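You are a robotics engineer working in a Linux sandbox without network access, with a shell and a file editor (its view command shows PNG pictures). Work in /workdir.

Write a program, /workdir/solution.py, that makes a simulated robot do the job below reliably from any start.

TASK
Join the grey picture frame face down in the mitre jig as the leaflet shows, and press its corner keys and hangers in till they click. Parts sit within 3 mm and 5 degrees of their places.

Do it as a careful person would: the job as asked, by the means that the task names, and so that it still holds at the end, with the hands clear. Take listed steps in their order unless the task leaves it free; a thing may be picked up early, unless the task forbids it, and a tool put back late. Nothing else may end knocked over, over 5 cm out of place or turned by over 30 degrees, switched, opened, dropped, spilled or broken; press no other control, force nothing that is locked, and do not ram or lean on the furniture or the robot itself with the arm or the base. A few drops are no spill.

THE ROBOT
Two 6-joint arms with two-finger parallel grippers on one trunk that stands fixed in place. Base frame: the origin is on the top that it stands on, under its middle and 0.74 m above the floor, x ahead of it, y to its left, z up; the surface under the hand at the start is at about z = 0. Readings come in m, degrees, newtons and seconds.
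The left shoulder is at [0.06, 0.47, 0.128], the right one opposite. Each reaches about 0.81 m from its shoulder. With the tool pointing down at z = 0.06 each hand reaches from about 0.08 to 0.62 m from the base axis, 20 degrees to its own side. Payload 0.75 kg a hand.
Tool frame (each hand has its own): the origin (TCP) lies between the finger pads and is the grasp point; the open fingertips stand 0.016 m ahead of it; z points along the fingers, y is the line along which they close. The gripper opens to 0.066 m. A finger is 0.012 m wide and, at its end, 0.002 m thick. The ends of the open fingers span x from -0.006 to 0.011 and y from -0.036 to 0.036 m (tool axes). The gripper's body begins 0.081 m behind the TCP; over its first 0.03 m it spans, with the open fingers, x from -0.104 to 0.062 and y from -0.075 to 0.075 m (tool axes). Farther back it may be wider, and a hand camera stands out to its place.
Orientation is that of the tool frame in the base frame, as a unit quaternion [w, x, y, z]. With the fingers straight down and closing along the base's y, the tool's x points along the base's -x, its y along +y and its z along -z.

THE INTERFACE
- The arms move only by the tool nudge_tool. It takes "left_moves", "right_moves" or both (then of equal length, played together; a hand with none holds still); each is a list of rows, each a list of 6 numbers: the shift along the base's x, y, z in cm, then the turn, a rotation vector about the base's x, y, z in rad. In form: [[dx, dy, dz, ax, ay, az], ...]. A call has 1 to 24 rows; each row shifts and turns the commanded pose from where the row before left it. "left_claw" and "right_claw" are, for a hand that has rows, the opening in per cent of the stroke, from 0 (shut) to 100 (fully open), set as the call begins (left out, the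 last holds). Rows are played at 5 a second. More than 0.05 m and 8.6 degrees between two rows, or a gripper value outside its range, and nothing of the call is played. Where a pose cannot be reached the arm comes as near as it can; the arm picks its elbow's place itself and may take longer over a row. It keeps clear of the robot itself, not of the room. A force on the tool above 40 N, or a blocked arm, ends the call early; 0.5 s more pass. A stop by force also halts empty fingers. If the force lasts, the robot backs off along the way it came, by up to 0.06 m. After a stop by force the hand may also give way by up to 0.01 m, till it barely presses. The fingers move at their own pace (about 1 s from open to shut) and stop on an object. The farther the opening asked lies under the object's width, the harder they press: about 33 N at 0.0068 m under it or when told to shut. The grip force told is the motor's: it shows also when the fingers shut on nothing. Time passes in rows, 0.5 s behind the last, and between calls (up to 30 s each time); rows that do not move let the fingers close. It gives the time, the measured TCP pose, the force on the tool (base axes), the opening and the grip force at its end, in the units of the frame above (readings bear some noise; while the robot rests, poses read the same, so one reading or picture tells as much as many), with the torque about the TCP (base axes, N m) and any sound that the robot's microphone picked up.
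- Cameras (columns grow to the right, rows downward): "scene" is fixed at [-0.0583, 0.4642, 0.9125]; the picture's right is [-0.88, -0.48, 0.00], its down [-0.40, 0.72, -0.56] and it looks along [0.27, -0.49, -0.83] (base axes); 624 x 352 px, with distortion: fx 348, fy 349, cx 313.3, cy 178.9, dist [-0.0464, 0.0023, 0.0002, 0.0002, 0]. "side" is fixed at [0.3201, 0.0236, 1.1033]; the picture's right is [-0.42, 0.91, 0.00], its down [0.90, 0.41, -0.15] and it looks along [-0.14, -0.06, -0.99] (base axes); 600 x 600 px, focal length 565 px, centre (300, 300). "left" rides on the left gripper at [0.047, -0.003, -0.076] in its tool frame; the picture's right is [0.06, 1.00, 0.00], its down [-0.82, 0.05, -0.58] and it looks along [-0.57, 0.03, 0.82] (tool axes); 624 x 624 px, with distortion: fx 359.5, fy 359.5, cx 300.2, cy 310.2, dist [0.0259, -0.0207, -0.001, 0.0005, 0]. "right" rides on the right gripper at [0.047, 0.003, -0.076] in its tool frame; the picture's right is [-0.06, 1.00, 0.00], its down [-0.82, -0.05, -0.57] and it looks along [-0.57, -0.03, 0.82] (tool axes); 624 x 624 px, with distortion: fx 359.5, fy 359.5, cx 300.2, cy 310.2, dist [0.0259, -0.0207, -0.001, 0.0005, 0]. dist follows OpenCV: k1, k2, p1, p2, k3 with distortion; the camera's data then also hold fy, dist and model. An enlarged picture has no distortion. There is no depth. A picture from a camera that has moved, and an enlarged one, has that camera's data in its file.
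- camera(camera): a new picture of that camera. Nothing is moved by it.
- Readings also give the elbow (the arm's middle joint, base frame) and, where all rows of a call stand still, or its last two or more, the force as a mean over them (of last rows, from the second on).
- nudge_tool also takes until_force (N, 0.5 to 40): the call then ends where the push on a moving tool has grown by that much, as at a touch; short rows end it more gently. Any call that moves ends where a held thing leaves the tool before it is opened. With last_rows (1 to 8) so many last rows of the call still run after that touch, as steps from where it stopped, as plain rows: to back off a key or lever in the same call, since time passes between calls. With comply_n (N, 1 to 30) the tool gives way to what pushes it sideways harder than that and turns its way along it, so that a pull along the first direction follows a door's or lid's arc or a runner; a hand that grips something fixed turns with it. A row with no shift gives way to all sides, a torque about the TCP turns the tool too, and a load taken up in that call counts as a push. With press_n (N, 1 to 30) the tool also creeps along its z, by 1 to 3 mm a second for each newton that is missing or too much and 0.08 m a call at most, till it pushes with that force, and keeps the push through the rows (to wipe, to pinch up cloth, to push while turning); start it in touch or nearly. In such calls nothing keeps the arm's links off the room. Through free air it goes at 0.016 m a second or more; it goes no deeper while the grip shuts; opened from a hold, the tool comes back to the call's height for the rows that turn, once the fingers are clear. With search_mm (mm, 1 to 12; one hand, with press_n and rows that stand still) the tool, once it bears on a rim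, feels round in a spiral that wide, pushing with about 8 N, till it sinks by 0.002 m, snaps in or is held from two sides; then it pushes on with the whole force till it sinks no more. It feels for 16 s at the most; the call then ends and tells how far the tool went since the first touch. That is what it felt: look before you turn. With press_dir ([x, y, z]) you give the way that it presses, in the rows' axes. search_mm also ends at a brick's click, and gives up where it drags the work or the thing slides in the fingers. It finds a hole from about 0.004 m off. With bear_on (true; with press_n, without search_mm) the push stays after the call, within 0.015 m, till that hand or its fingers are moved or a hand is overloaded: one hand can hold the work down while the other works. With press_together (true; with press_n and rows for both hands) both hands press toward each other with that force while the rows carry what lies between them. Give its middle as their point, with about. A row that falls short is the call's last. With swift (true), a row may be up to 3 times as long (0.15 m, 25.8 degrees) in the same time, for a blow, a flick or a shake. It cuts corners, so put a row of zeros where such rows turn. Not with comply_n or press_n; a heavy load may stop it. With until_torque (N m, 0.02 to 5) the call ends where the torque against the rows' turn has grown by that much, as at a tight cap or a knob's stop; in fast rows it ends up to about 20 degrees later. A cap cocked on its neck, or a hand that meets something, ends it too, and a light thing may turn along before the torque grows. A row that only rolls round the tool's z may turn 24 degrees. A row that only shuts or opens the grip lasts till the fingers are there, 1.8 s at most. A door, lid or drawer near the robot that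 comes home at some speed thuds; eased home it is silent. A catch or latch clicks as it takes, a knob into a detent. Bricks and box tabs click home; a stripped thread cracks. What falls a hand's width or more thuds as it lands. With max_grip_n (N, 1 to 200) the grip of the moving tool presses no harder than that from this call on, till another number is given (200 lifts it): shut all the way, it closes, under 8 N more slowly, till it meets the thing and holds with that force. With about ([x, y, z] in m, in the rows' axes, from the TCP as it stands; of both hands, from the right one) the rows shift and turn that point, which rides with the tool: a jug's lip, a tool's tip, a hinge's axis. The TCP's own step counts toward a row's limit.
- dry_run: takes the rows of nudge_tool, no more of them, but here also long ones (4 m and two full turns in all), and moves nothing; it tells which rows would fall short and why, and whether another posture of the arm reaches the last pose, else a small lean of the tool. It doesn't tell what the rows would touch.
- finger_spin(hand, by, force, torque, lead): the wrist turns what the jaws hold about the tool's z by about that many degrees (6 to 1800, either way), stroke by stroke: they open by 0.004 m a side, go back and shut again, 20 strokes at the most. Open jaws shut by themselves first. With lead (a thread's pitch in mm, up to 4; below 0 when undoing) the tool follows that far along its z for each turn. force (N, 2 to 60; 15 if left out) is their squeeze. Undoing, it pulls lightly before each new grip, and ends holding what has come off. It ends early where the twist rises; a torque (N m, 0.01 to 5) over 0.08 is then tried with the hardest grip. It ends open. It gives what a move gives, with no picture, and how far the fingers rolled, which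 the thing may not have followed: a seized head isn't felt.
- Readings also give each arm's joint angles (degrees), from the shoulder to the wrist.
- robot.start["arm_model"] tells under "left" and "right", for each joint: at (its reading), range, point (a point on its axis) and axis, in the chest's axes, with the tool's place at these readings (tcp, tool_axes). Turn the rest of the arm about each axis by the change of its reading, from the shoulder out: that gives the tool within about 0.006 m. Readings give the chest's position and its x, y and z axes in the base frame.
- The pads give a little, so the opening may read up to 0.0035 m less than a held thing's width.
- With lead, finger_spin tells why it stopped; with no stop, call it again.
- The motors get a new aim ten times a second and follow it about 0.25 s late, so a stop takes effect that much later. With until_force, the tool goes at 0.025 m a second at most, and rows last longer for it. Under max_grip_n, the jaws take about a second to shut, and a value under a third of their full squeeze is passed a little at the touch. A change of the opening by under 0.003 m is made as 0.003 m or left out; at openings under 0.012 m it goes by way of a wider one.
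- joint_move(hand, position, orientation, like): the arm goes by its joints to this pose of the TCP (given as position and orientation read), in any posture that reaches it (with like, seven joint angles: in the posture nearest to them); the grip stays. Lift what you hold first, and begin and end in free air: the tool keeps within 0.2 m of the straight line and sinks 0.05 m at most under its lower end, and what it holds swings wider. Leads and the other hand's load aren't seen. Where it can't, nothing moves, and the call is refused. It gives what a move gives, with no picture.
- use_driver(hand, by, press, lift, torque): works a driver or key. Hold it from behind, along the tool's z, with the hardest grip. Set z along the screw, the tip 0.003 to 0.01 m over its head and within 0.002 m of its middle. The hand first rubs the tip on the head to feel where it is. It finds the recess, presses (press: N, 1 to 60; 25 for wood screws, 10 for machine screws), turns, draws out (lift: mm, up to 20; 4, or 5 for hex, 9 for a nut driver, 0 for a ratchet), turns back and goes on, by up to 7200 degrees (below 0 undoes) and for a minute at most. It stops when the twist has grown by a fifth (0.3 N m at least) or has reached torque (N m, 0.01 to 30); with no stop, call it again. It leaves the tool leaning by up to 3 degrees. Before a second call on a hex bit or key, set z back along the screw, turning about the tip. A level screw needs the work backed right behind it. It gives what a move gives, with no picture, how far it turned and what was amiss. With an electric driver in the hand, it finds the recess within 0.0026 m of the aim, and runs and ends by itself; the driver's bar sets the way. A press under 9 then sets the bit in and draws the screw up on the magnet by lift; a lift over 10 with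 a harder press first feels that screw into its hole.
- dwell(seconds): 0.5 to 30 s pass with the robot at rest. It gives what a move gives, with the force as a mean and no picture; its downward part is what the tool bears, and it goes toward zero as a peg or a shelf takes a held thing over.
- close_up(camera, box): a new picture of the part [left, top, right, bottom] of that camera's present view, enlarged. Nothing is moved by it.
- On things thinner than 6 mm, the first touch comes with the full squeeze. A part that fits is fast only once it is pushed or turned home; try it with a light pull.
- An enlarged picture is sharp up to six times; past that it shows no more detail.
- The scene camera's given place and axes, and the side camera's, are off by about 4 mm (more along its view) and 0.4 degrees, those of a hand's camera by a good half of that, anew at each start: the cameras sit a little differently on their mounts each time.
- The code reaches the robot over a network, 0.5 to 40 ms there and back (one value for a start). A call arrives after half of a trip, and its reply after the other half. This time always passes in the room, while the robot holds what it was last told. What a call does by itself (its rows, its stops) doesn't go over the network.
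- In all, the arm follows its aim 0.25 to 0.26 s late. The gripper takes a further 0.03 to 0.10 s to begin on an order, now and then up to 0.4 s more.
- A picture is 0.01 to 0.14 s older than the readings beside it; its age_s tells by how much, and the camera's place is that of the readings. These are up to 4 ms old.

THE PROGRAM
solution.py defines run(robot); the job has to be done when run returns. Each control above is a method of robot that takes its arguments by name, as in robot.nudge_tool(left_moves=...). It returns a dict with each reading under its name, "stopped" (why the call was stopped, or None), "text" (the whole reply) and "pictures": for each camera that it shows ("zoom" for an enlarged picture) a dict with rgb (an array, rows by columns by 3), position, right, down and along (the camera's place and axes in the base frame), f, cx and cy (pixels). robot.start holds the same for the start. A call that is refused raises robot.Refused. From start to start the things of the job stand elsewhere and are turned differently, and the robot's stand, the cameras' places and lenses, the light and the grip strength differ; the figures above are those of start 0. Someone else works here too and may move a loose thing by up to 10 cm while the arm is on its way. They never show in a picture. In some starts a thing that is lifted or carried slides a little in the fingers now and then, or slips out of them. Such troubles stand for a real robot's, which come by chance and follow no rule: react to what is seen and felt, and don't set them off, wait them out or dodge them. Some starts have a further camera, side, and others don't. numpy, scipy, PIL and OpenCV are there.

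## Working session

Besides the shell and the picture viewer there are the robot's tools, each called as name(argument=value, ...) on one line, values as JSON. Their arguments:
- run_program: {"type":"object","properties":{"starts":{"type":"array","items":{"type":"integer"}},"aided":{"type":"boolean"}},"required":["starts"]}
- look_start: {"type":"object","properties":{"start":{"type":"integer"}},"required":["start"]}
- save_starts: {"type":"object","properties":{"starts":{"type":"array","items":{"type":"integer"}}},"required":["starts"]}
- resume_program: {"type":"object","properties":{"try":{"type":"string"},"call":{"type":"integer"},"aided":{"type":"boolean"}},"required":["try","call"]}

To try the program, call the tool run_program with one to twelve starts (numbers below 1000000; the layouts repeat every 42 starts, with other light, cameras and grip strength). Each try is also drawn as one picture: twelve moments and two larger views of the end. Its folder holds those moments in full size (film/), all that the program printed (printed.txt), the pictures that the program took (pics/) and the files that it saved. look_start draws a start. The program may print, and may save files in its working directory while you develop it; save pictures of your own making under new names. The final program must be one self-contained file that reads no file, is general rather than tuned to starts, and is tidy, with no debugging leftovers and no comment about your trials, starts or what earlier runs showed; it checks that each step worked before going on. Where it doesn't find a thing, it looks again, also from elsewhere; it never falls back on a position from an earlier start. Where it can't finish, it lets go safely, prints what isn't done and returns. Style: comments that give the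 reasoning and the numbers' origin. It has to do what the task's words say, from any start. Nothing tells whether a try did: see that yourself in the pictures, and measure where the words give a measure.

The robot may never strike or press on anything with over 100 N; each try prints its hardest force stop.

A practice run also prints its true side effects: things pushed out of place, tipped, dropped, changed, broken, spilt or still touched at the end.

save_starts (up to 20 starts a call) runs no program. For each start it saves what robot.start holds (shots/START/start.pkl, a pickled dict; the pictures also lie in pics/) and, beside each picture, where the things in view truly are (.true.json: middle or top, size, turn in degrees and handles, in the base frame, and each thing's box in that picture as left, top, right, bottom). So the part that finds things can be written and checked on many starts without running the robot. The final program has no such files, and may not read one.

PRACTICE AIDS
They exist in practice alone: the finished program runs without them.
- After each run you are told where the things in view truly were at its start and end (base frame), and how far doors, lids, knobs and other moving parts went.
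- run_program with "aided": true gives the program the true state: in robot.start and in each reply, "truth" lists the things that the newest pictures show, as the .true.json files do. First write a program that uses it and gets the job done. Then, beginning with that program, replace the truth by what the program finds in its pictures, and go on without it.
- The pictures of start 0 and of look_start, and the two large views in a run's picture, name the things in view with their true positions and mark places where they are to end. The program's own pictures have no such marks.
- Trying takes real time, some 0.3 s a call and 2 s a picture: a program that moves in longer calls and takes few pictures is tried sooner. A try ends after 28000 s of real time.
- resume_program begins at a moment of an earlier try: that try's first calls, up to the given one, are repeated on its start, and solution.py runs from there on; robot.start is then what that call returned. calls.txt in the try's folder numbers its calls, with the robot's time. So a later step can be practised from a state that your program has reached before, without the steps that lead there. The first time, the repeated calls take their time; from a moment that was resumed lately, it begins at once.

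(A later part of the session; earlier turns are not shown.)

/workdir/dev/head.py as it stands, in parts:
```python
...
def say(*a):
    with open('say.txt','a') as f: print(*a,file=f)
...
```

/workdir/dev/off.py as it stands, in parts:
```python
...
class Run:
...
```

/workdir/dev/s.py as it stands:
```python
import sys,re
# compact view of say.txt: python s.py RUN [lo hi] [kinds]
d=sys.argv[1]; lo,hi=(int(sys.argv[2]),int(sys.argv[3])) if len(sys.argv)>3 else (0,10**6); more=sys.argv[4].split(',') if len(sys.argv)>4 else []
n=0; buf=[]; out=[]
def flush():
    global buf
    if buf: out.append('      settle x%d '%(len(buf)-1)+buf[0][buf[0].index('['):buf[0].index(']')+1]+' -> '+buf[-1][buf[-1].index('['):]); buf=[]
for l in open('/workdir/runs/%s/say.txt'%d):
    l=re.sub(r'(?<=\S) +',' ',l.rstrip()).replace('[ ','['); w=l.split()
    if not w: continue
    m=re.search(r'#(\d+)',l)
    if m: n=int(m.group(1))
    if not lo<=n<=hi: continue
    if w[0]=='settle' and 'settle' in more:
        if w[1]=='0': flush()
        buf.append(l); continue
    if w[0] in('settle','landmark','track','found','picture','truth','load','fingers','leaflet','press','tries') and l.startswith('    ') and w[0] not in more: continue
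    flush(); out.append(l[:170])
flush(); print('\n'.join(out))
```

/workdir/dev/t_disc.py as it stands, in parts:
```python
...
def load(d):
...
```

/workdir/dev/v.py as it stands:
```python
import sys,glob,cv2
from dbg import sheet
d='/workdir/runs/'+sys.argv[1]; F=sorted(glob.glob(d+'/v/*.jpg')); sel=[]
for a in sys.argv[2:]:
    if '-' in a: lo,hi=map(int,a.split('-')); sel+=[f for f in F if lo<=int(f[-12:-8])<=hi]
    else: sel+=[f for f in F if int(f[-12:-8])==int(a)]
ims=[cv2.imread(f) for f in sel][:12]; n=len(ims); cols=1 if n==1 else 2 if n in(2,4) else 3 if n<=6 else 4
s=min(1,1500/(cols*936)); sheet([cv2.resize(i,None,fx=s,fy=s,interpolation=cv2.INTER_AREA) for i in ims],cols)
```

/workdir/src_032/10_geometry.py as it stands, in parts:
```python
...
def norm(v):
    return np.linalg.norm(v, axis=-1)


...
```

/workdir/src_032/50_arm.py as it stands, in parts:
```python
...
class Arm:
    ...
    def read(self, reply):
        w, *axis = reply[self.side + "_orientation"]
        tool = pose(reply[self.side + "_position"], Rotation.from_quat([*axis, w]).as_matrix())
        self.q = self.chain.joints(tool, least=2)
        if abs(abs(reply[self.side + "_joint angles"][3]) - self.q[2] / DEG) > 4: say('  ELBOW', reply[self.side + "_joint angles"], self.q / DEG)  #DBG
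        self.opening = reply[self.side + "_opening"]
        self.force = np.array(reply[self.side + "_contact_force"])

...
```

```bash
cd /workdir; python dev/s.py 032_start36 50 100 truth,load,found,track,picture | cut -c1-230 | head -150; cd dev; python v.py 032_start36 52 56 66 70 72 76 80 84 88 91 95 98
```

```text
    picture #54 left tips [331.8 243.4 36.4]
      truth LOAD plain long moulding [324.0 244.0 40.0] 1.0 0 err [4.2 -0.2 0.3] dyaw -0.6 tilt 0.3
  to plain long moulding [217.4 -29.5 34.0] [-0.0 -0.0 -90.6] hand z [-0.0 0.0 -1.0] x 0.0
TROUBLE the moulding has slipped out
== stage #57 t=113 wall 207 ['plain long moulding']
  hunt moulding [217.6 -29.5 10.0] 4
    track corner key [295.7 -201.3 14.7] 0.80/0.89/1.00 [2.5 -10.9 11.1 -38.1 -3.4 1.7]
    track moulding [331.9 182.8 15.7] 0.81/0.45/0.72 [-0.1 -1.3 0.6 -1.0 0.6 -0.1]
    track hanger [356.0 -270.3 10.2] 0.78/0.79/0.67 [-0.8 0.5 0.7 -0.1 -1.0 -0.1]
    track corner key [264.1 -306.5 10.0] 0.64/0.49/0.40 [2.6 -1.0 5.1 0.6 -0.2 2.2]
    track moulding A [369.6 -31.3 24.0] 0.67/0.16/0.30 [1.0 -0.3 -0.7 -0.7 0.1 0.2]
    picture #61 right tips [204.4 -39.3 246.7]
  hunt moulding [218.1 297.9 16.0] 3
    track moulding [331.7 181.3 16.2] 0.88/0.39/1.00 [1.6 1.5 -0.7 0.3 -0.2 0.2]
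    track moulding [355.3 363.6 16.6] 0.82/0.32/0.21 [-4.2 -1.4 -3.1 -1.1 0.4 0.1]
    track moulding A [370.0 -31.2 24.0] 0.80/0.41/0.90 [-0.1 -0.5 -0.4 -0.1 -0.0 0.1]
    found moulding [545.8 -511.3 6.7] 0.34/0.04/1.00 0.38/0.27/1.00 0.30/0.25/1.00 0.32/0.28/1.00 0.32/0.26/1.00 0.29/0.13/1.00 0.33/0.02/1.00 0.20/0.15/1.00 0.23/0.14/0.
    found moulding [641.8 -491.1 21.9] 0.40/0.09/1.00 0.27/0.16/1.00 0.26/0.08/1.00 0.30/0.27/1.00 0.17/0.21/0.97 0.25/0.17/1.00 0.38/0.25/1.00 0.41/0.43/0.81 0.42/0.27/1
    found corner key [574.1 179.1 63.9] 0.45/0.39/1.00 0.43/0.01/1.00 0.34/0.04/1.00 0.35/-0.22/1.00 0.33/-0.23/1.00 0.46/0.46/1.00*
    found corner key [517.5 175.8 42.6] 0.32/0.13/1.00* 0.34/0.02/1.00 0.33/0.08/1.00
    found corner key [655.2 -610.1 5.4] 0.42/-0.15/1.00 0.57/-0.36/1.00 0.46/0.01/1.00 0.55/0.47/1.00* 0.43/-0.16/1.00
    found corner key [592.4 -603.2 0.9] 0.65/0.00/1.00* 0.42/-0.32/1.00 0.51/-0.00/1.00 0.56/-0.37/1.00 0.48/0.00/1.00
    picture #65 left tips [176.8 336.2 248.7]
  hunt moulding [329.5 244.0 15.5] 1
    track moulding [333.4 182.9 15.5] 0.82/0.41/1.00 [-0.5 0.4 0.3 0.2 -0.2 0.1]
    track moulding [359.8 364.1 13.5] 0.71/0.37/0.87 [1.2 0.7 1.6 -0.2 0.0 -0.4]
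    track moulding A [369.9 -31.0 24.0] 0.58/0.25/0.31 [0.5 -0.3 -0.5 -0.2 0.1 0.8]
    found corner key [661.1 133.2 -1.4] 0.45/0.48/1.00* 0.43/-0.00/1.00 0.32/0.18/1.00 0.35/0.30/1.00 0.33/0.04/1.00 0.35/-0.00/1.00
    found corner key [603.1 131.0 -7.5] 0.36/0.24/1.00 0.38/0.25/1.00* 0.34/0.17/1.00 0.27/0.13/1.00 0.36/0.26/1.00 0.31/0.24/1.00
    found corner key [516.4 169.4 52.6] 0.24/0.15/1.00* 0.25/0.13/1.00 0.29/0.08/1.00 0.24/0.08/1.00 0.29/0.08/1.00 0.26/0.10/1.00
    picture #67 left tips [288.3 282.2 248.4]
  hunt moulding [200.0 450.0 0.0] 0
    track moulding [358.5 363.7 15.1] 0.88/0.43/0.92 [2.8 -0.4 0.6 0.8 -0.7 -0.0]
    found moulding [292.1 576.0 16.1] 0.83/0.46/0.81 0.84/0.44/0.81 0.63/0.44/0.86 0.78/0.45/0.75 0.67/0.29/1.00 0.80/0.48/0.95 0.60/0.51/1.00 0.74/0.89/0.96 0.62/0.27/0.
    found corner key [187.5 580.7 7.2] 0.58/0.17/0.79 0.57/0.16/0.80 0.62/0.19/0.81*
    found corner key [99.4 589.4 -7.0] 0.69/0.24/0.76* 0.38/0.16/0.97 0.62/0.19/0.75 0.49/0.19/0.76 0.42/0.16/0.54 0.37/0.15/0.97
    found corner key [187.3 581.4 5.7] 0.41/-0.09/1.00 0.62/0.18/0.83 0.59/0.19/0.90 0.62/0.19/0.83 0.62/0.20/0.81* 0.49/0.05/0.83
    picture #69 left tips [204.3 453.6 240.9]
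    track corner key [298.9 -214.3 9.2] 0.89/0.63/0.87 [-1.1 1.2 5.8 -1.3 4.0 -0.3]
    track moulding [333.0 183.4 15.8] 0.82/0.39/1.00 [-0.6 -0.7 -0.9 -0.4 0.1 0.4]
    track moulding [355.7 364.7 15.7] 0.84/0.35/1.00 [-2.0 1.2 -1.5 0.3 0.5 0.6]
    track corner key [363.3 -410.0 7.7] 0.62/0.44/0.74 [-0.5 2.2 -1.3 13.0 -12.2 -3.7]
    track corner key [374.7 -347.1 16.5] 0.65/0.47/1.00 [-0.7 -1.1 3.3 1.0 0.0 -0.6]
    track hanger [356.2 -271.4 10.7] 0.71/0.76/0.77 [0.3 0.8 -4.2 0.5 -1.3 0.3]
    track corner key [266.0 -306.8 15.3] 0.69/0.55/1.00 [1.8 1.5 -1.1 12.2 -12.6 -1.2]
    track hanger [255.2 -392.9 11.2] 0.66/0.00/0.40 [-2.9 -0.6 -8.2 0.1 1.1 -0.1]
  FORGET hanger [255.2 -392.9 11.2] 0.66/0.00/0.40 True
    track moulding A [369.3 -30.0 24.0] 0.59/0.51/0.85 [-0.0 -0.7 -0.3 -0.1 0.1 0.2]
    track corner key [653.2 -606.2 6.7] 0.41/-0.03/1.00 [-1.4 -29.5 -13.3 -2.2 -4.2 -4.0] IMPOSSIBLE
  FORGET corner key [653.2 -606.2 6.7] 0.41/-0.03/1.00 False
    flip -0.52 0.49/0.49 340 vs 0.59/0.53 303
    track moulding [292.1 576.0 16.1] 0.59/0.53/0.96 [0.3 22.6 -52.2 -3.2 -176.8 33.2] IMPOSSIBLE
    found moulding [578.4 -549.8 3.5] 0.43/0.36/1.00 0.49/0.34/1.00 0.49/0.36/1.00 0.55/0.35/1.00*
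    found moulding [551.0 -545.1 16.4] 0.64/0.46/1.00* 0.47/0.29/1.00 0.39/-0.02/1.00
    found moulding [429.9 -664.9 8.3] 0.22/0.21/1.00* 0.24/-0.11/1.00 0.26/-0.12/1.00 0.24/0.18/1.00
    found corner key [367.8 -433.4 9.3] 0.73/0.56/1.00 0.66/0.50/0.54 0.66/0.58/0.66 0.68/0.66/0.71 0.75/0.58/0.91*
  REFOUND corner key [4.6 63.4 -22.0 -19.3 -25.7 -106.1] 1.07 1.32
    found corner key [654.7 148.7 10.0] 0.48/0.26/1.00 0.55/0.14/1.00 0.45/0.33/1.00 0.44/0.46/1.00 0.47/0.25/1.00 0.64/0.49/1.00*
    found corner key [536.3 180.6 11.0] 0.55/0.27/1.00* 0.53/0.27/1.00 0.50/0.24/1.00
    found corner key [596.3 179.7 21.7] 0.39/0.42/1.00 0.41/0.33/1.00 0.38/0.37/1.00 0.48/0.46/1.00* 0.41/0.45/1.00 0.40/0.26/1.00
    found corner key [266.2 -327.8 16.1] 0.72/0.43/1.00 0.67/0.38/0.98 0.73/0.43/0.86 0.69/0.42/0.96 0.66/0.28/0.97 0.65/0.54/0.95*
    found corner key [263.5 196.9 21.5] 0.56/0.24/1.00 0.54/0.27/1.00* 0.53/0.09/1.00 0.56/0.03/1.00 0.53/0.22/1.00 0.52/0.26/1.00
    picture #72 left tips [280.5 646.2 160.2]
    flip 0.19 0.47/0.38 297 vs 0.59/0.33 333
    track moulding [292.1 576.0 16.1] 0.47/0.38/0.94 [-1.7 40.6 2.3 -21.3 0.8 -2.4] IMPOSSIBLE
    found corner key [484.6 573.5 16.3] 0.60/0.69/0.53 0.37/0.51/0.60 0.59/0.68/0.50 0.60/0.69/0.50* 0.38/0.55/0.63 0.27/0.25/0.73
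    found corner key [483.9 572.9 17.2] 0.60/0.68/0.53 0.59/0.69/0.50* 0.59/0.68/0.50
    found corner key [395.1 586.2 36.9] 0.33/-0.03/0.35 0.34/0.05/0.65*
    found corner key [283.3 597.4 24.1] 0.61/0.14/0.67* 0.43/0.25/1.00
    picture #75 left tips [307.7 504.0 159.3]
  pick moulding [292.1 576.0 16.1] cost 10.4 0 52 0
    flip 0.77 0.83/0.86 134 vs 0.58/0.80 261
    track moulding [292.1 576.0 16.1] 0.83/0.86/0.65 [-19.8 8.9 -1.1 -0.7 0.3 -0.8]
    found corner key [418.9 594.5 17.4] 0.38/0.43/0.85 0.49/0.49/0.79* 0.34/0.33/0.85 0.37/0.43/0.85 0.53/0.30/0.84 0.29/0.20/0.85
    found corner key [457.6 592.6 6.5] 0.22/0.21/1.00* 0.14/-0.00/1.00 0.21/0.21/1.00 0.19/-0.00/1.00 0.18/0.24/1.00 0.21/0.03/1.00
    found corner key [413.7 591.9 11.0] 0.40/0.38/0.86 0.28/0.42/0.87 0.40/0.37/0.80 0.35/0.34/0.84 0.38/0.42/0.85* 0.34/0.06/0.80
    picture #77 left tips [293.3 559.5 56.2]
      truth plain long moulding [281.0 572.0 14.0] 7.0 90 err [-12.5 3.0 -5.8] dyaw -0.2 tilt 68.6
  pick moulding [271.9 575.7 8.2] cost 9.5 0 52 0
    flip 0.48 0.86/0.78 144 vs 0.84/0.78 213
    track moulding [271.9 575.7 8.2] 0.86/0.78/0.68 [-2.6 -0.3 -2.2 -6.3 0.1 -0.7]
    found corner key [392.0 594.5 5.8] 0.41/0.43/0.61* 0.54/0.10/0.50 0.39/0.41/0.62 0.21/0.14/0.65 0.18/0.21/0.71 0.18/0.23/0.75
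    found corner key [346.1 579.1 39.1] 0.23/0.26/1.00 0.38/0.17/0.92 0.33/0.27/1.00*
    picture #79 left tips [273.3 567.4 32.3]
      truth plain long moulding [281.0 572.0 14.0] 7.0 90 err [-14.8 0.1 -5.2] dyaw -0.5 tilt 74.9
  gripped 19.0
    load 0.88 124 [0.4 -2.7 0.3 -0.2 0.0 -0.6]
    picture #84 left tips [268.9 570.5 37.9]
      truth LOAD plain long moulding [280.0 573.0 41.0] 7.0 103 err [-14.3 -2.4 -4.7] dyaw -0.5 tilt 75.4
  to rest [128.8 232.3 24.0] [-35.2 -35.2 84.9] hand z [-0.7 -0.0 -0.7] x 0.0
    load 0.90 126 [-0.6 0.3 -0.0 -0.1 -0.0 -0.3]
    picture #86 left tips [136.0 233.1 48.3]
      truth LOAD plain long moulding [131.0 252.0 49.0] 90.0 134 err [0.0 -20.0 -1.8] dyaw -0.5 tilt 44.7
    track moulding [135.8 233.0 15.6] 0.93/0.96/0.68 [8.6 2.0 -8.2 0.7 0.0 -0.5]
    picture #92 left tips [160.6 234.5 41.6]
      truth plain long moulding [145.0 253.0 10.0] 90.0 180 err [-8.1 -12.2 -1.7] dyaw -0.6 tilt 44.4
  released False [140.2 241.6 8.3]
== stage #92 t=231 wall 393 ['plain long moulding']
  pick moulding [140.2 241.6 8.3] cost 15.4 0 76 1
    track moulding [140.2 241.6 8.3] 0.91/0.50/0.66 [6.3 9.7 -2.3 -11.4 0.1 -0.3]
    found corner key [213.2 574.2 14.9] 0.55/0.60/0.23* 0.29/0.28/0.67 0.31/0.21/0.88 0.45/0.03/0.33 0.56/0.37/0.43 0.36/0.47/0.55
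    picture #95 left tips [171.6 260.3 40.5]
      truth plain long moulding [145.0 253.0 10.0] 90.0 180 err [-12.0 -5.8 -8.6] dyaw -0.8 tilt 55.8
  pick moulding [136.2 247.9 1.4] cost 28.5 0 64 0
    track moulding [136.2 247.9 1.4] 0.42/0.53/0.76 [-5.6 -10.7 -4.5 -13.7 -0.2 0.8] IMPOSSIBLE
  FORGET moulding [136.2 247.9 1.4] 0.42/0.53/0.76 False
    found moulding [137.7 259.8 1.5] 0.64/0.94/0.75 0.63/0.91/0.91 0.70/0.85/0.85 0.51/0.42/0.90 0.39/0.41/0.78 0.53/0.43/0.73 0.54/0.70/1.00 0.69/-0.01/0.87 0.55/0.54/0.
    found corner key [190.4 574.1 14.5] 0.35/0.37/0.70 0.42/0.36/0.71* 0.34/0.30/0.74 0.28/0.26/0.94 0.40/0.32/0.96 0.27/0.14/0.90
    found corner key [190.2 249.3 50.7] 0.46/0.09/0.88*
    picture #98 left tips [161.4 226.9 40.3]
      truth plain long moulding [145.0 253.0 10.0] 90.0 180 err [-10.5 6.0 -8.5] dyaw 0.1 tilt 137.9
TROUBLE the moulding is not where it was
== stage #99 t=246 wall 413 ['plain long moulding']
  pick moulding [137.7 259.8 1.5] cost inf 0 0 0
TROUBLE no hand can take the moulding as it lies
== stage #99 t=246 wall 414 ['plain long moulding']
  hunt moulding [137.7 259.8 1.5] 3
    track moulding [357.4 363.0 14.1] 0.79/0.40/1.00 [-0.3 -1.7 0.9 -0.3 -0.3 -0.6]
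    found moulding [151.4 255.5 8.3] 0.79/0.92/1.00 0.59/0.91/1.00 0.53/0.83/1.00 0.60/0.85/1.00 0.66/0.75/1.00 0.69/0.75/1.00 0.70/0.92/1.00 0.60/0.90/1.00 0.62/0.71/1.0
    found corner key [505.1 584.3 0.2] 0.40/0.28/0.60 0.40/0.43/0.64 0.34/0.45/0.78 0.31/0.44/0.76 0.30/0.45/0.85 0.38/0.58/0.64*
    found corner key [294.4 598.8 5.1] 0.66/0.18/1.00 0.64/0.18/1.00 0.65/0.18/1.00 0.53/0.32/1.00 0.76/0.22/1.00*
    found corner key [241.3 599.9 11.5] 0.49/0.10/0.85 0.48/0.09/0.75 0.55/0.11/0.50 0.54/0.15/1.00* 0.43/-0.00/0.55 0.49/0.17/0.83
```

View /workdir/dev/m.png

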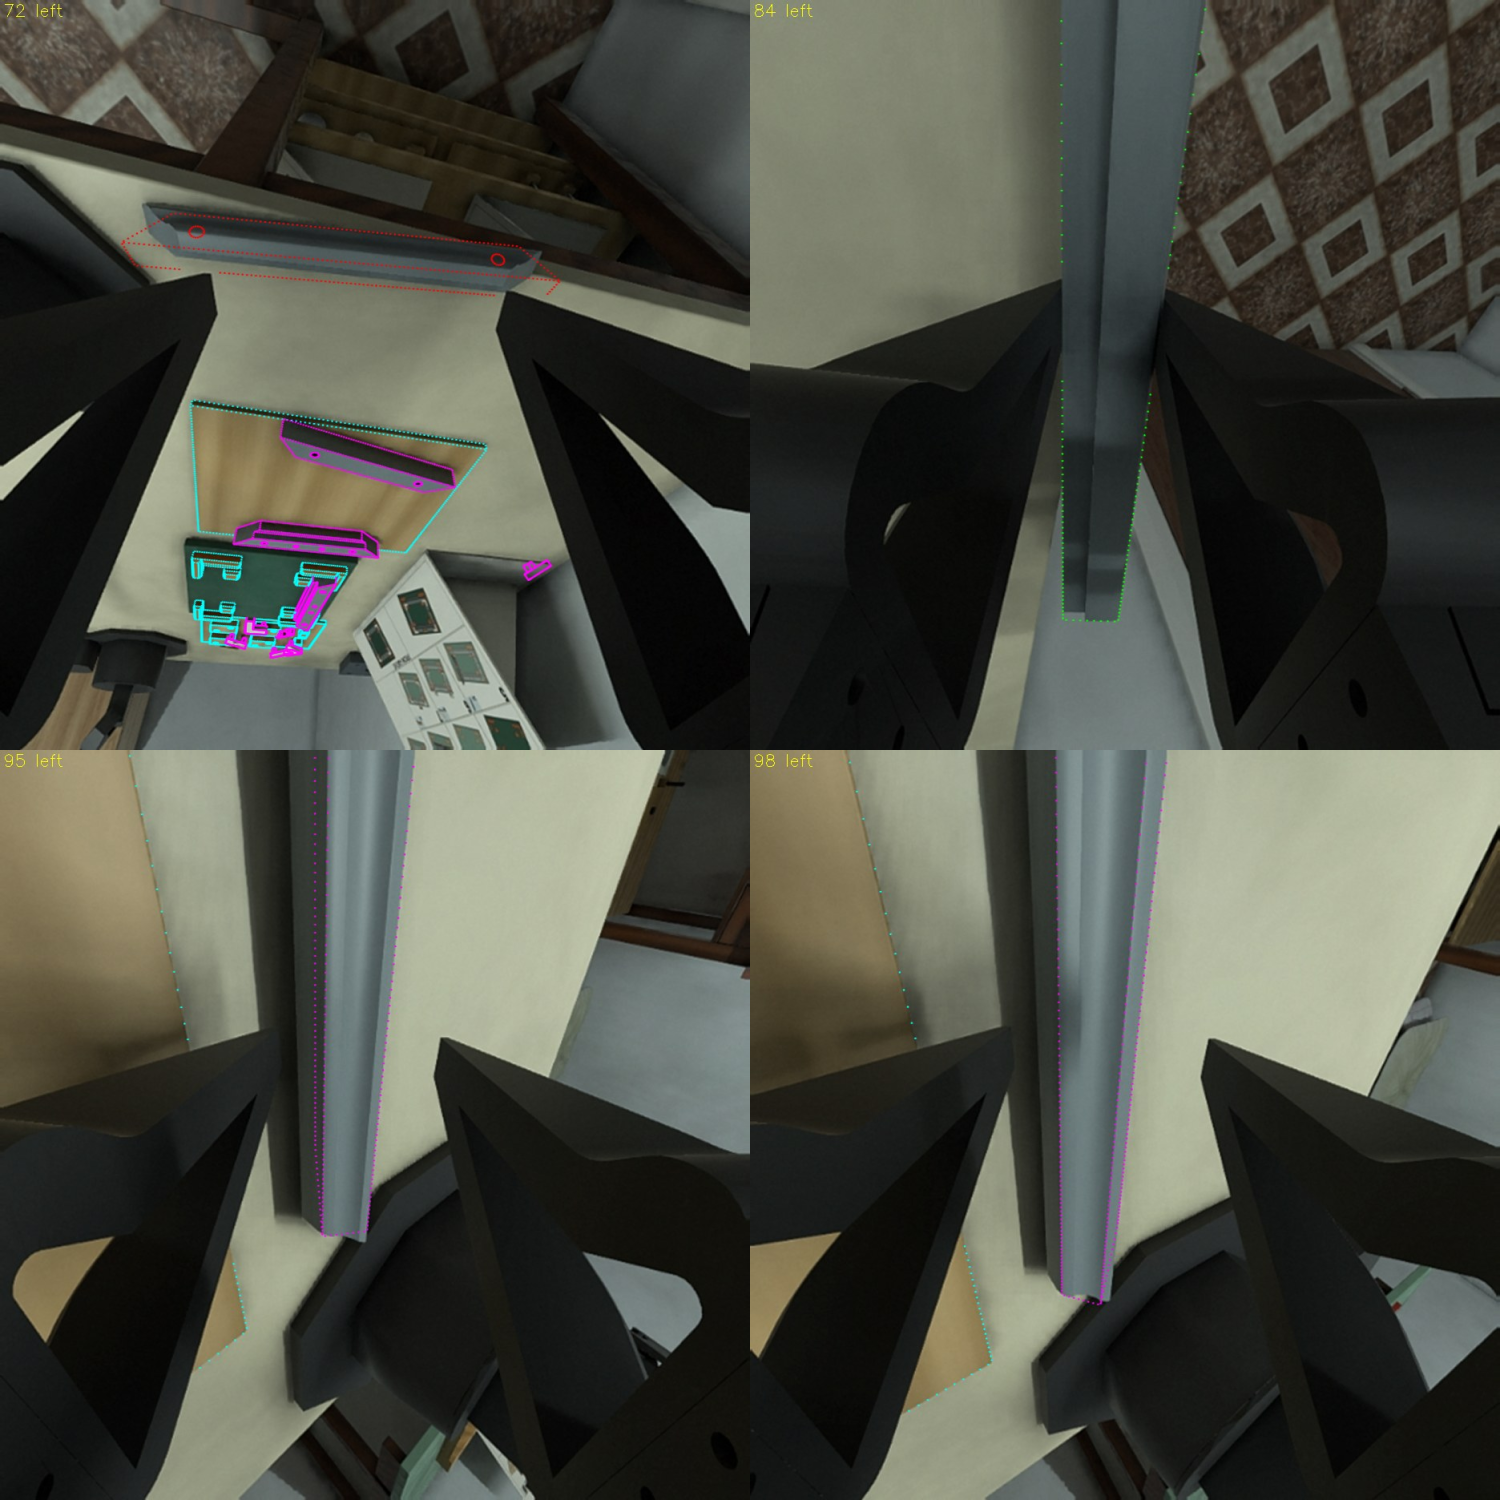

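```bash
cd /workdir; cat dev/off.py | head -60; python - <<'E'
import pickle,numpy as np
np.set_printoptions(precision=2,suppress=True,linewidth=200)
f=open('runs/032_start36/log.pkl','rb'); L=[]
try:
    while 1: L.append(pickle.load(f))
except EOFError: pass
for n in range(53,60):
    name,kw,r=L[n]
    print(n,name,{k:(np.array(v).sum(0),len(v)) if 'moves' in k else v for k,v in kw.items()})
    print('   ',r.get('time_s'),r.get('left_position'),r.get('left_opening'),r.get('left_joint angles'),r.get('stopped'),r.get('heard'))
    if n in(55,56): print(np.array(kw['left_moves'])); print(r['text'][:900])
    print('   ',[(t['centre'],t['yaw'],t['tilt']) for t in r.get('truth') or [] if t['name']=='plain long moulding'])
E
ls runs/032_start36/film
```

```text
"""Offline bench: restore the state before a look and run the present code on the logged picture."""
import glob,pickle,cv2,numpy as np,types,os
src=''.join(open(f).read() for f in sorted(glob.glob('/workdir/src/*.py')))
LOG=[]
def say(*a): LOG.append(' '.join(map(str,a)))
hear=stage=debug=snapshot=lambda *a:None
exec(compile(src,'src','exec'),globals())
np.set_printoptions(precision=1,suppress=True,linewidth=190,floatmode='fixed')
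SH=[m[1] for m in MOULDINGS]+[KEY,HANGER,JIG,MOULDING_BOARD,FITTINGS_BOARD]; KD=[LENGTHS]*4+[KEYS,HANGERS,JIGS,BOARDS,BOARDS]
def pk(f):
    out=[]
    with open(f,'rb') as h:
        while True:
            try: out.append(pickle.load(h))
            except (EOFError,pickle.UnpicklingError): return out
class Run:
    def __init__(s,name):
        s.name=name; d='/workdir/runs/'+name; s.L=pk(d+'/log.pkl'); s.snaps={x['n']:x for x in pk(d+'/snap.pkl')}; s.start=s.L[0][2]
    def picture(s,n):
        p=dict(next(iter(s.L[n][2]['pictures'].values()))); p['rgb']=cv2.imdecode(p['rgb'],1); return p
    def truth(s,n):
        while not s.L[n][2].get('truth'): n-=1
        return s.L[n][2]['truth']
    def restore(s,n):
        x=s.snaps[n]; b=Bench(s); b.picture=lambda arm:s.picture(n)
        def th(d):
            t=Thing(KD[d['shape']],SH[d['shape']],d['T'],d['cov']); t.anchor=d['anchor']; t.view=d['vpose'] is not None and types.SimpleNamespace(pose=d['vpose']); return t
        b.landmarks=[th(d) for d in x['landmarks']]; b.parts=[th(d) for d in x['parts']]; c=b.calibration
        for t in b.landmarks: c.add(t,t.T)
        c.state,c.cov,c.doubt,c.seen_from=x['state'].copy(),x['cov'].copy(),x['doubt'],dict(x['seen']); b.fixed[1:]=[(LEAFLET,T) for T in x['leaf']]
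        arm=next(a for a in b.arms if a.side==x['side']); arm.q,arm.opening,arm.tips,arm.table=x['q'],x['opening'],x['tips'],x['table']
        arm.load=x['load'] and th(x['load']); return b,arm
    def nearest(s,n,b,thing,T):
        """true thing nearest to pose T, and the error in the jig's frame (mm), yaw error, tilt and true tilt"""
        jig=[t for t in s.start['truth'] if t['name']=='mitre jig'][0]; J=placed(*(np.array(jig['centre'][:2])*1000),0,jig['yaw']+90); T=J@inv(b.jig.T)@T
        m=apply(T,thing.shape.middle); c=[u for u in s.truth(n) if u['name'].endswith(thing.kind.name)]
        if not c: return None
        u=min(c,key=lambda u:norm(m-u['centre']))
        return u,(m-u['centre'])/MM,(np.degrees(np.arctan2(T[1,0],T[0,0]))-u['yaw']+90)%180-90,np.degrees(np.arccos(np.clip(T[2,2],-1,1)))
def crop(view,shape,Ts,size=300,mask=None,gain=1.5,label=''):
    c=view.project(apply(Ts[0],shape.middle)); r=max(shape.radius*view.f/apply(Ts[0],shape.middle)[2]*1.25,30); k=size/2/r
    M=np.array([[k,0,size/2-k*c[0]],[0,k,size/2-k*c[1]]])
    im=np.clip(view.rgb[:,:,::-1]*gain,0,255).astype('u1') if mask is None else np.repeat((mask*200*np.maximum(view.valid,.4)).astype('u1')[...,None],3,2)
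    im=cv2.warpAffine(im,M,(size,size),flags=cv2.INTER_CUBIC)
    for T,col in zip(Ts,[(0,255,0),(255,0,255),(255,255,0)]):
        for u in visible_edges(view,shape,T)[1]@M[:,:2].T+M[:,2]: cv2.circle(im,(int(round(u[0]*16)),int(round(u[1]*16))),10,col,-1,cv2.LINE_AA,4)
    cv2.putText(im,label,(2,14),0,0.45,(0,255,255),1); return im
from dbg import sheet
53 nudge_tool {'left_moves': (array([ 0.34, -0.38,  3.96, -0.03, -0.03, -0.01]), 5)}
    105.7 [0.3286, 0.2478, 0.0548] 0.0272 [37.4, 8.7, 0.0, 114.0, 4.4, 59.9, 37.1] None None
    [([0.324, 0.244, 0.04], 1.0, 0)]
54 camera {'camera': 'left'}
    None None None None None None
    [([0.324, 0.244, 0.04], 1.0, 0)]
55 nudge_tool {'left_moves': (array([-11.68, -27.1 ,   0.85,  -0.05,   0.02,  -1.62]), 17)}
    110.1 [0.2163, -0.0242, 0.0717] 0.0211 [71.0, 39.0, 0.0, 61.2, 3.7, 83.3, -20.0] None None
[[-0.16 -1.81  0.23  0.02  0.03 -0.12]
 [ 0.04 -1.95  0.04 -0.01 -0.   -0.11]
 [-0.1  -1.97  0.04 -0.01 -0.   -0.11]
 [-0.23 -1.98  0.04 -0.01 -0.   -0.11]
 [-0.38 -1.97  0.83 -0.01 -0.   -0.11]
 [-0.51 -1.96  0.04 -0.01 -0.   -0.11]
 [-0.64 -1.93  0.04 -0.01 -0.   -0.11]
 [-0.78 -1.9   0.04 -0.01 -0.   -0.11]
 [-0.91 -1.86  0.04 -0.01 -0.   -0.11]
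 [-1.04 -1.81  0.04 -0.01 -0.   -0.11]
 [-1.15 -1.76 -0.66 -0.   -0.   -0.11]
 [-1.29 -1.68  0.04 -0.    0.   -0.11]
 [-1.4  -1.6   0.03 -0.    0.   -0.11]
 [-1.51 -1.52  0.03 -0.    0.   -0.11]
 [-1.62 -1.42  0.03 -0.    0.   -0.11]
 [ 0.    0.    0.    0.    0.    0.  ]
 [ 0.    0.    0.    0.    0.    0.  ]]
time_s: 110.1
left_position: [0.2163, -0.0242, 0.0717]
left_orientation: [-0.041, 0.709, 0.704, -0.016]
left_contact_force: [-6.5, 20.0, -2.7]
left_mean force: [-6.73, 19.29, -2.57]
left_ft_torque: [-0.31, -0.03, 0.07]
left_opening: 0.0211
left_finger_force: 33.3
left_joint angles: [71.0, 39.0, 0.0, 61.2, 3.7, 83.3, -20.0]
left_elbow: [0.1371, 0.2481, 0.324]
right_position: [0.2739, -0.4996, 0.218]
right_orientation: [0.018, 0.04, 0.999, -0.002]
right_contact_force: [2.0, 0.2, 1.1]
right_mean force: [2.87, -0.08, 0.36]
right_ft_torque: [0.0, 0.04, -0.03]
right_opening: 0.0659
right_finger_force: 0.0
right_joint angles: [-7.9, -28.6, 0.0, 119.0, 0.1, 87.6, -3.3]
right_elbow: [-0.03, -0.4571, 0.4199]
left joints allow a turn about the tool's z of: [150.0, -190.0]
chest position: [0.0, -0.0001, 0.128]
chest axes: [[1.0, 0.0, 0.0], [0.0, 1.0, 0.0], [0.0, 0.0, 1.0]]
    [([0.216, -0.028, 0.044], -90.0, 6)]
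56 nudge_tool {'left_moves': (array([ 0.31, -0.  ,  1.93, -0.05, -0.01,  0.01]), 3)}
    111.2 [0.2171, -0.0244, 0.0722] 0.0211 [70.8, 38.6, 0.0, 61.8, 4.0, 82.6, -20.4] None None
[[ 0.31 -0.    1.93 -0.05 -0.01  0.01]
 [ 0.    0.    0.    0.    0.    0.  ]
 [ 0.    0.    0.    0.    0.    0.  ]]
time_s: 111.2
left_position: [0.2171, -0.0244, 0.0722]
left_orientation: [-0.038, 0.71, 0.703, -0.021]
left_contact_force: [7.0, -23.3, -0.8]
left_mean force: [7.17, -21.83, -0.57]
left_ft_torque: [0.26, 0.0, -0.04]
left_opening: 0.0211
left_finger_force: 32.8
left_joint angles: [70.8, 38.6, 0.0, 61.8, 4.0, 82.6, -20.4]
left_elbow: [0.1369, 0.2491, 0.325]
right_position: [0.2739, -0.4996, 0.218]
right_orientation: [0.018, 0.04, 0.999, -0.002]
right_contact_force: [2.4, -1.0, 0.4]
right_mean force: [2.82, -0.09, 0.2]
right_ft_torque: [0.01, 0.03, -0.05]
right_opening: 0.0659
right_finger_force: 0.0
right_joint angles: [-7.9, -28.6, 0.0, 119.0, 0.1, 87.6, -3.3]
right_elbow: [-0.03, -0.4571, 0.4199]
left joints allow a turn about the tool's z of: [150.0, -190.0]
chest position: [0.0, -0.0001, 0.128]
chest axes: [[1.0, 0.0, 0.0], [0.0, 1.0, 0.0], [0.0, 0.0, 1.0]]
    [([0.216, -0.028, 0.045], -90.0, 6)]
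57 nudge_tool {'left_moves': (array([-0.03,  0.05,  2.83, -0.  , -0.  , -0.  ]), 5)}
    112.8 [0.218, -0.0242, 0.096] 0.0211 [70.7, 37.9, 0.0, 58.5, 4.0, 86.7, -20.4] None None
    [([0.217, -0.028, 0.069], -90.0, 6)]
58 nudge_tool {'left_moves': (array([ 4.19, 51.77,  9.78,  0.03,  0.01,  1.58]), 24)}
    118.3 [0.2645, 0.4911, 0.2224] 0.021 [-9.7, -28.2, 0.0, 118.1, 4.0, 91.7, -10.1] None None
    [([0.26, 0.499, 0.202], 1.0, 3)]
59 nudge_tool {'right_moves': (array([-1.05, 39.85,  4.66, -0.41, -0.05,  2.68]), 24), 'right_claw': 100.0}
    123.8 [0.2636, 0.4909, 0.2217] 0.021 [-9.7, -28.3, 0.0, 118.2, 4.0, 91.8, -10.1] None None
    [([0.259, 0.499, 0.201], 1.0, 3)]
00_0s.png
01_27s.png
02_73s.png
03_96s.png
04_126s.png
05_187s.png
06_246s.png
07_303s.png
08_398s.png
09_505s.png
10_613s.png
11_766s.png
```

View /workdir/runs/032_start36/film.png

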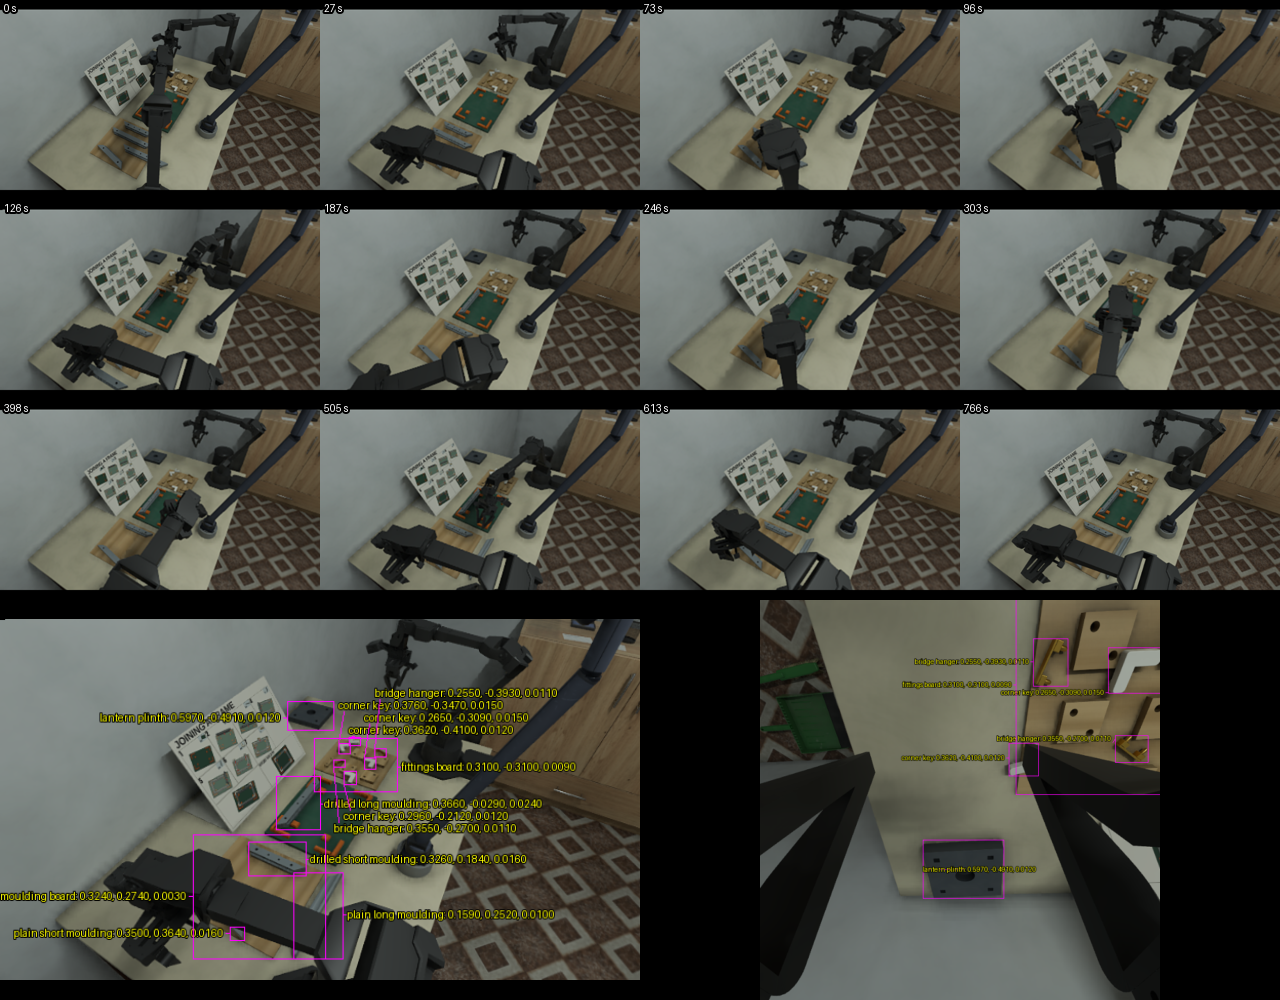

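```bash
cd /workdir; cat > dev/slips.py <<'E'
import glob,re,sys,numpy as np
for d in sorted(glob.glob('/workdir/runs/0*_start*')):
    if int(d.split('/')[-1][:3])<int(sys.argv[1]): continue
    try: L=open(d+'/say.txt').read().split('\n')
    except: continue
    kind=None; out=[]; first=False
    for i,l in enumerate(L):
        m=re.match(r'  pick (moulding|corner key|hanger)',l)
        if m: kind=m.group(1)
        if l.startswith('  gripped'): first=True
        if l.startswith('  to '): after=True
        m=re.match(r'    load ([\d.]+) (\d+) \[(.*)\]',l)
        if m:
            v=np.array(m.group(3).split(),float)
            if not first and (np.linalg.norm(v[:3])>3 or np.linalg.norm(v[3:])>7):
                n=next((re.search(r'#(\d+)',x).group(1) for x in L[i:] if 'picture' in x),'')
                out.append('%s #%s %s %s'%(kind[:4],n,m.group(1),v))
            first=False
        if 'left the tool' in l and '#' in l or 'slipped' in l: out.append('SLIP '+kind+l[:30])
    if out: print(d.split('/')[-1],*out,sep='\n    ')
E
python dev/slips.py 25 | cut -c1-120 | head -150
```

```text
025_start4
    corn #173 0.87 [-0.1 -0.8  3.9 -4.9  0.  -0.3]
    hang #336 0.80 [-0.   0.8 -0.  15.4 -0.8 -0.4]
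025_start5
    hang #291 0.93 [  0.   -0.7   3.  -10.8  -0.   -0.1]
025_start6
    corn #238 0.81 [ 0.5  0.9 -3.2  9.3 -1.5  0. ]
    corn #269 0.84 [ 0.2 -0.7  4.4 -6.3 -0.8  0.3]
026_start10
    corn #163 0.86 [-0.2 -1.3  6.8 -8.  -1.1 -0.5]
    hang #332 0.83 [-0.   0.4  1.  -7.2  0.6  2. ]
026_start13
    hang #380 0.65 [ 0.3 -5.   2.5  3.5  0.6  1.5]
    hang #389 0.61 [ 0.   1.7 -0.3 -7.9 -2.3  0.6]
    hang #443 0.78 [-0.1  3.   2.4 -3.2  1.7 -3.1]
026_start8
    corn #252 0.93 [ -0.   -0.5   1.4 -12.9   0.5  -0. ]
026_start9
    hang #321 0.92 [ 0.6 -0.3  4.2 -9.4 -0.2  0.1]
    hang #347 0.84 [-0.3  1.  -6.8 -0.3  0.1  0.8]
    hang #351 0.85 [-0.2 -0.9 -8.7 -0.7  0.   0.2]
    hang #356 0.78 [ 0.1 -0.9  4.3 -0.2  1.   0.5]
    hang #366 0.77 [ 1.2 -0.3 26.1 -1.8 -0.6 -0.1]
    hang #372 0.66 [ -1.7   9.1 -21.3  50.8  -5.3   2.5]
    hang #374 0.77 [-0.8  6.3  4.6  4.8  3.7 -5.5]
027_start14
    corn #208 0.81 [-1.2 -0.2  1.4  0.2 14.9  0.4]
    corn #213 0.84 [ 1.1 -0.6 -6.   0.6 -6.3  1.5]
027_start17
    corn #174 0.86 [-0.1 -1.   4.8 -7.1 -0.8 -0.4]
027_start18
    moul #90 0.53 [-1.2 -0.1  1.   1.1 -9.4 -0.2]
    moul #104 0.51 [-1.9 -0.   1.3  0.6 -9.   0. ]
    moul #118 0.52 [-1.7 -0.1  0.7  0.  -9.6  0.2]
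    moul #132 0.48 [-2.   0.   1.5  0.2 -8.6  0.1]
    moul #146 0.50 [-4.3 -0.   0.9 -0.3 -9.6  0.2]
    moul #165 0.44 [-4.   0.   0.9  0.2 -8.7  0.1]
    moul #167 0.39 [ 2.5 -0.4  4.7  0.6  2.1  1.8]
    moul #175 0.37 [ 2.1 -0.2  3.1  2.3  1.2  1.3]
    moul #195 0.44 [-3.9  0.1  1.  -0.3 -8.5 -0. ]
    moul #203 0.31 [ 2.2  0.3  2.3 -0.5 -1.1 -0.9]
    moul #208 0.43 [-3.9  0.1  1.2 -0.  -8.4 -0. ]
    moul #230 0.38 [ 2.  -0.3  3.6  0.7  2.4  1.8]
    moul #235 0.36 [-3.4  0.2  0.4  0.5 -5.7  0.4]
    moul #238 0.38 [ 2.1 -0.3  4.1  0.5  3.   1.8]
    moul #243 0.28 [ 2.   0.3  2.5 -0.6  1.5 -1.2]
    moul #248 0.44 [-4.   0.1  1.  -0.3 -8.8 -0. ]
    moul #255 0.30 [ 2.   0.3  2.4 -0.7  0.9 -1.1]
    moul #260 0.45 [-3.9  0.1  1.  -0.5 -8.6  0. ]
027_start19
    corn #164 0.84 [ 0.  -0.8  4.5 -6.2 -1.1 -0. ]
    corn #246 0.79 [-0.2 -0.6  7.2 -7.5  0.3 -0.4]
029_start18
    corn #244 0.84 [-3.5  0.9  2.5  3.  -2.1 -1.1]
029_start2
    corn #270 0.85 [-0.1 -0.8  5.6 -6.7 -1.2 -0.4]
    hang #309 0.83 [ 0.2  2.5  0.8  6.8 -0.9  1.5]
029_start20
    corn #238 0.85 [-0.4 -0.4  4.1 -5.1  1.4 -0.7]
    corn #280 0.92 [ 0.5  2.2  2.6 -0.4 -3.3  0.2]
029_start22
    corn #163 0.83 [ 0.2 -0.8  4.6 -6.2 -0.3  0.2]
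    corn #195 0.81 [ 0.8 -0.2 -3.5 -1.  -4.9 -0.2]
    corn #202 0.83 [-0.3 -0.2  3.2  0.3  5.1  0.7]
    hang #340 0.81 [ 0.2  4.2  3.7 -2.6 -0.8  2.7]
029_start24
    corn #194 0.78 [ 0.1 -1.1  6.2 -8.6 -1.1 -0.2]
029_start25
    moul #33 0.85 [-0.6  0.1 -4.3 -1.5  0.4 -0. ]
    moul #86 0.85 [-0.1  0.1 -3.4 -0.9 -0.2 -0.1]
    corn #161 0.86 [-0.1 -0.7  3.4 -4.7 -0.1 -0.2]
030_start26
    moul #104 0.84 [-0.4  0.1 -3.5 -0.5 -0.4 -0.3]
    corn #160 0.81 [  0.6  -0.7   7.8 -11.5  -3.8   0.5]
030_start27
    corn #162 0.73 [-0.1 -1.1  7.  -9.2 -1.4 -0.4]
    hang #301 0.70 [ 0.1  1.4 -0.1  7.8 -0.8  1.9]
030_start28
    corn #225 0.78 [  2.   -0.1   0.   -0.3 -14.9   0.1]
030_start29
    corn #166 0.83 [ 0.2 -0.9  5.3 -7.9 -0.8  0.1]
030_start30
    SLIP moulding      #53 {} stopped in row 6 
    corn #179 0.85 [ 0.1 -0.8  3.4 -4.1 -0.3  0.3]
    hang #412 0.79 [-0.1  1.1 -0.8 10.1  0.4 -0.9]
030_start31
    corn #146 0.81 [-0.7  0.1 -0.4 -0.1 10.7 -0.1]
    corn #155 0.92 [-0.6 -0.3  7.2  1.5  1.8  0.2]
    corn #171 0.89 [ 0.6 -0.1 -3.  -0.7 -2.8 -0.3]
    hang #298 0.78 [ -0.2   3.5   0.  -26.5   0.7   4.9]
030_start32
    moul #110 0.87 [ 2.   0.  -0.8 -0.1 11.4  0.1]
030_start33
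    moul #35 0.84 [-0.5  0.1 -3.5 -0.6 -0.2  0.1]
    SLIP moulding      #126 {} stopped in row 1
030_start35
    corn #201 0.79 [-0.8 -0.   3.9  2.6  5.2 -0. ]
    corn #240 0.89 [ 0.   0.1  3.5 -5.9 -3.5 -0.5]
031_start33
    moul #86 0.83 [ 1.6  4.7  0.2  0.7 -0.2 -1.3]
    corn #186 0.77 [ 0.4 -0.5 -4.9 -0.4 -6.3  1. ]
    corn #234 0.75 [ 1.2  2.8 -2.7  5.4 -1.2  1.7]
    corn #240 0.67 [ 0.1  3.8 -2.7  4.  -1.8 -0.5]
    corn #242 0.84 [ 0.2  1.4 -1.5 12.1 -1.2  0.7]
    corn #246 0.86 [ 1.2  1.4 -3.2 12.4 -2.7  1.9]
    corn #251 0.91 [-0.9  1.4 -3.7 11.4 -0.4 -2.1]
032_start0
    moul #57 0.93 [-1.   0.1 -3.2 -1.  -0.2  0.2]
    corn #279 0.71 [ 0.6  0.9 -2.8  3.4 -7.5 -0.8]
032_start3
    corn #218 0.77 [-0.1 -1.9  6.8 -7.4 -1.2 -0.1]
032_start36
    SLIP mouldingTROUBLE the moulding has slipp
032_start37
    corn #200 0.79 [-0.6 -0.1  3.8  0.8  4.8  0.1]
    corn #260 0.87 [-0.9 -0.2  4.3  0.2  5.   0.6]
032_start38
    moul #62 0.93 [-0.9  0.1 -2.9 -0.9 -0.1 -0. ]
032_start39
    SLIP moulding      #113 {} stopped in row 6
    corn #160 0.78 [-0.8 -0.4  1.3  1.4 12.8  0.8]
032_start6
    corn #165 0.82 [-1.2  0.3  4.5 -1.4  3.6 -0.8]
```

```bash
cd /workdir/dev; cat > slip2.py <<'E'
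from off import *
for name,n0 in (('030_start30',53),('030_start33',126),('032_start39',113)):
    r=Run(name); print(name)
    for n in range(n0-4,n0+2):
        nm,kw,d=r.L[n]; side='left' if 'left_moves' in kw else 'right'
        if nm!='nudge_tool': print(n,nm); continue
        print(n,len(kw[side+'_moves']),np.array(kw[side+'_moves']).sum(0),kw.get(side+'_claw'),'t',d['time_s'],np.array(d[side+'_position'])*1000,d[side+'_opening'],d[side+'_finger_force'],(d['stopped'] or '')[:60],d.get('heard'))
        print('     ',[(t['name'][:-9],t['centre'],t['yaw'],t['tilt']) for t in d.get('truth') or [] if 'moulding' in t['name'] and 'board' not in t['name'] and abs(t['centre'][2]-.024)>.001 and abs(t['centre'][2]-.016)>.001])
E
python slip2.py; python s.py 032_start39 105 150 | cut -c1-170
```

```text
030_start30
49 2 [0.0 0.0 0.0 0.0 0.0 0.0] 0.0 t 89.2 [286.8 253.6  27.0] 0.0273 32.8  None
      []
50 2 [0.0 0.0 0.0 0.0 0.0 0.0] None t 90.1 [286.8 253.6  27.0] 0.0273 33.4  None
      []
51 5 [ 0.4 -0.3  3.8 -0.0 -0.0  0.0] None t 91.7 [286.8 255.1  51.8] 0.0273 33.1  None
      [('plain long', [0.283, 0.253, 0.041], -5.0, 1)]
52 camera
53 16 [ -7.6 -28.4   0.8   0.0   0.0  -1.5] None t 94.3 [292.0 138.2  71.6] 0.0 23.9 stopped in row 6 (left hand): the held thing left the tool;  None
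      [('plain long', [0.291, 0.187, 0.036], -27.0, 0)]
54 18 [-2.0  0.6 19.7  0.4 -0.1 -1.7] 100.0 t 98.6 [275.2 139.0 257.4] 0.0659 0.0  None
      [('plain long', [0.291, 0.187, 0.036], -27.0, 0)]
030_start33
122 2 [0.0 0.0 0.0 0.0 0.0 0.0] 0.0 t 198.8 [288.3 -62.6  37.0] 0.0271 33.0  None
      []
123 2 [0.0 0.0 0.0 0.0 0.0 0.0] None t 199.7 [288.4 -62.6  37.0] 0.0271 33.4  None
      []
124 5 [ 0.2  0.4  4.6  0.0 -0.0 -0.0] None t 201.2 [287.9 -65.0  62.4] 0.0271 33.2  None
      [('plain short', [0.29, -0.053, 0.049], 91.0, 0)]
125 camera
126 16 [-1.7 -7.2  0.7  0.1  0.1 -1.6] None t 205.5 [ 274.4 -132.8   78.6] 0.0 24.4 stopped in row 14 (right hand): the held thing left the tool None
      [('plain short', [0.283, -0.105, 0.03], 34.0, 83)]
127 24 [-0.4  0.4 18.8 -0.6 -0.2  2.4] 100.0 t 211.0 [ 273.1 -122.4  254.8] 0.066 0.0  None
      [('plain short', [0.283, -0.105, 0.03], 34.0, 83)]
032_start39
109 2 [0.0 0.0 0.0 0.0 0.0 0.0] 0.0 t 192.5 [389.6 488.5  26.5] 0.0273 22.7  None
      []
110 2 [0.0 0.0 0.0 0.0 0.0 0.0] None t 193.4 [389.7 488.6  26.5] 0.0273 23.2  None
      []
111 5 [ 0.4  0.0  3.7  0.0 -0.0 -0.0] None t 195.0 [387.2 488.9  51.4] 0.0273 23.1  None
      [('plain short', [0.384, 0.49, 0.041], -7.0, 0)]
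112 camera
113 24 [ -9.9 -52.2   2.2   0.0   0.1   0.1] None t 197.6 [448.7 372.6  80.2] 0.0 17.9 stopped in row 6 (left hand): the held thing left the tool;  None
      []
114 17 [-1.8 -1.2 19.1  0.4  0.1 -1.6] 100.0 t 201.7 [435.2 358.9 261.9] 0.066 0.0  None
      []
  pick moulding [389.8 489.2 14.9] cost -0.0 0 4 0
  gripped 27.3
  to plain short moulding [291.8 -34.8 34.0] [0.0 0.0 -0.2] hand z [-0.0 0.0 -1.0] x 0.0
      #113 {} stopped in row 6 (left hand): the held thing left the tool; the commanded pose is now the measured one
TROUBLE the left arm was stopped in row 6 (left hand): the held thing left the tool; the commanded pose is now the measured one
== stage #113 t=198 wall 354 ['plain short moulding']
  hunt moulding [449.1 371.8 10.0] 11
  pick moulding [436.1 421.0 14.2] cost 1.0 0 4 0
    flip 0.80 0.92/0.87 197 vs 0.87/0.82 123
  pick moulding [436.6 420.1 15.3] cost -0.0 0 4 0
    flip 1.57 0.92/0.85 196 vs 0.88/0.81 124
  gripped 27.3
  to plain short moulding [291.8 -34.7 34.0] [0.0 0.0 -0.2] hand z [-0.0 0.0 -1.0] x 0.0
  laid [0.7 1.0 0.5]
  released True [292.6 -34.5 24.3]
== stage #141 t=241 wall 419 ['near right corner key', 'far right corner key', 'far left corner key', 'near left corner key']
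  pick corner key [353.4 -235.1 18.8] cost 0.3 1 5 0
  pick corner key [354.9 -238.0 16.9] cost -0.7 1 5 0
  gripped 13.0
```

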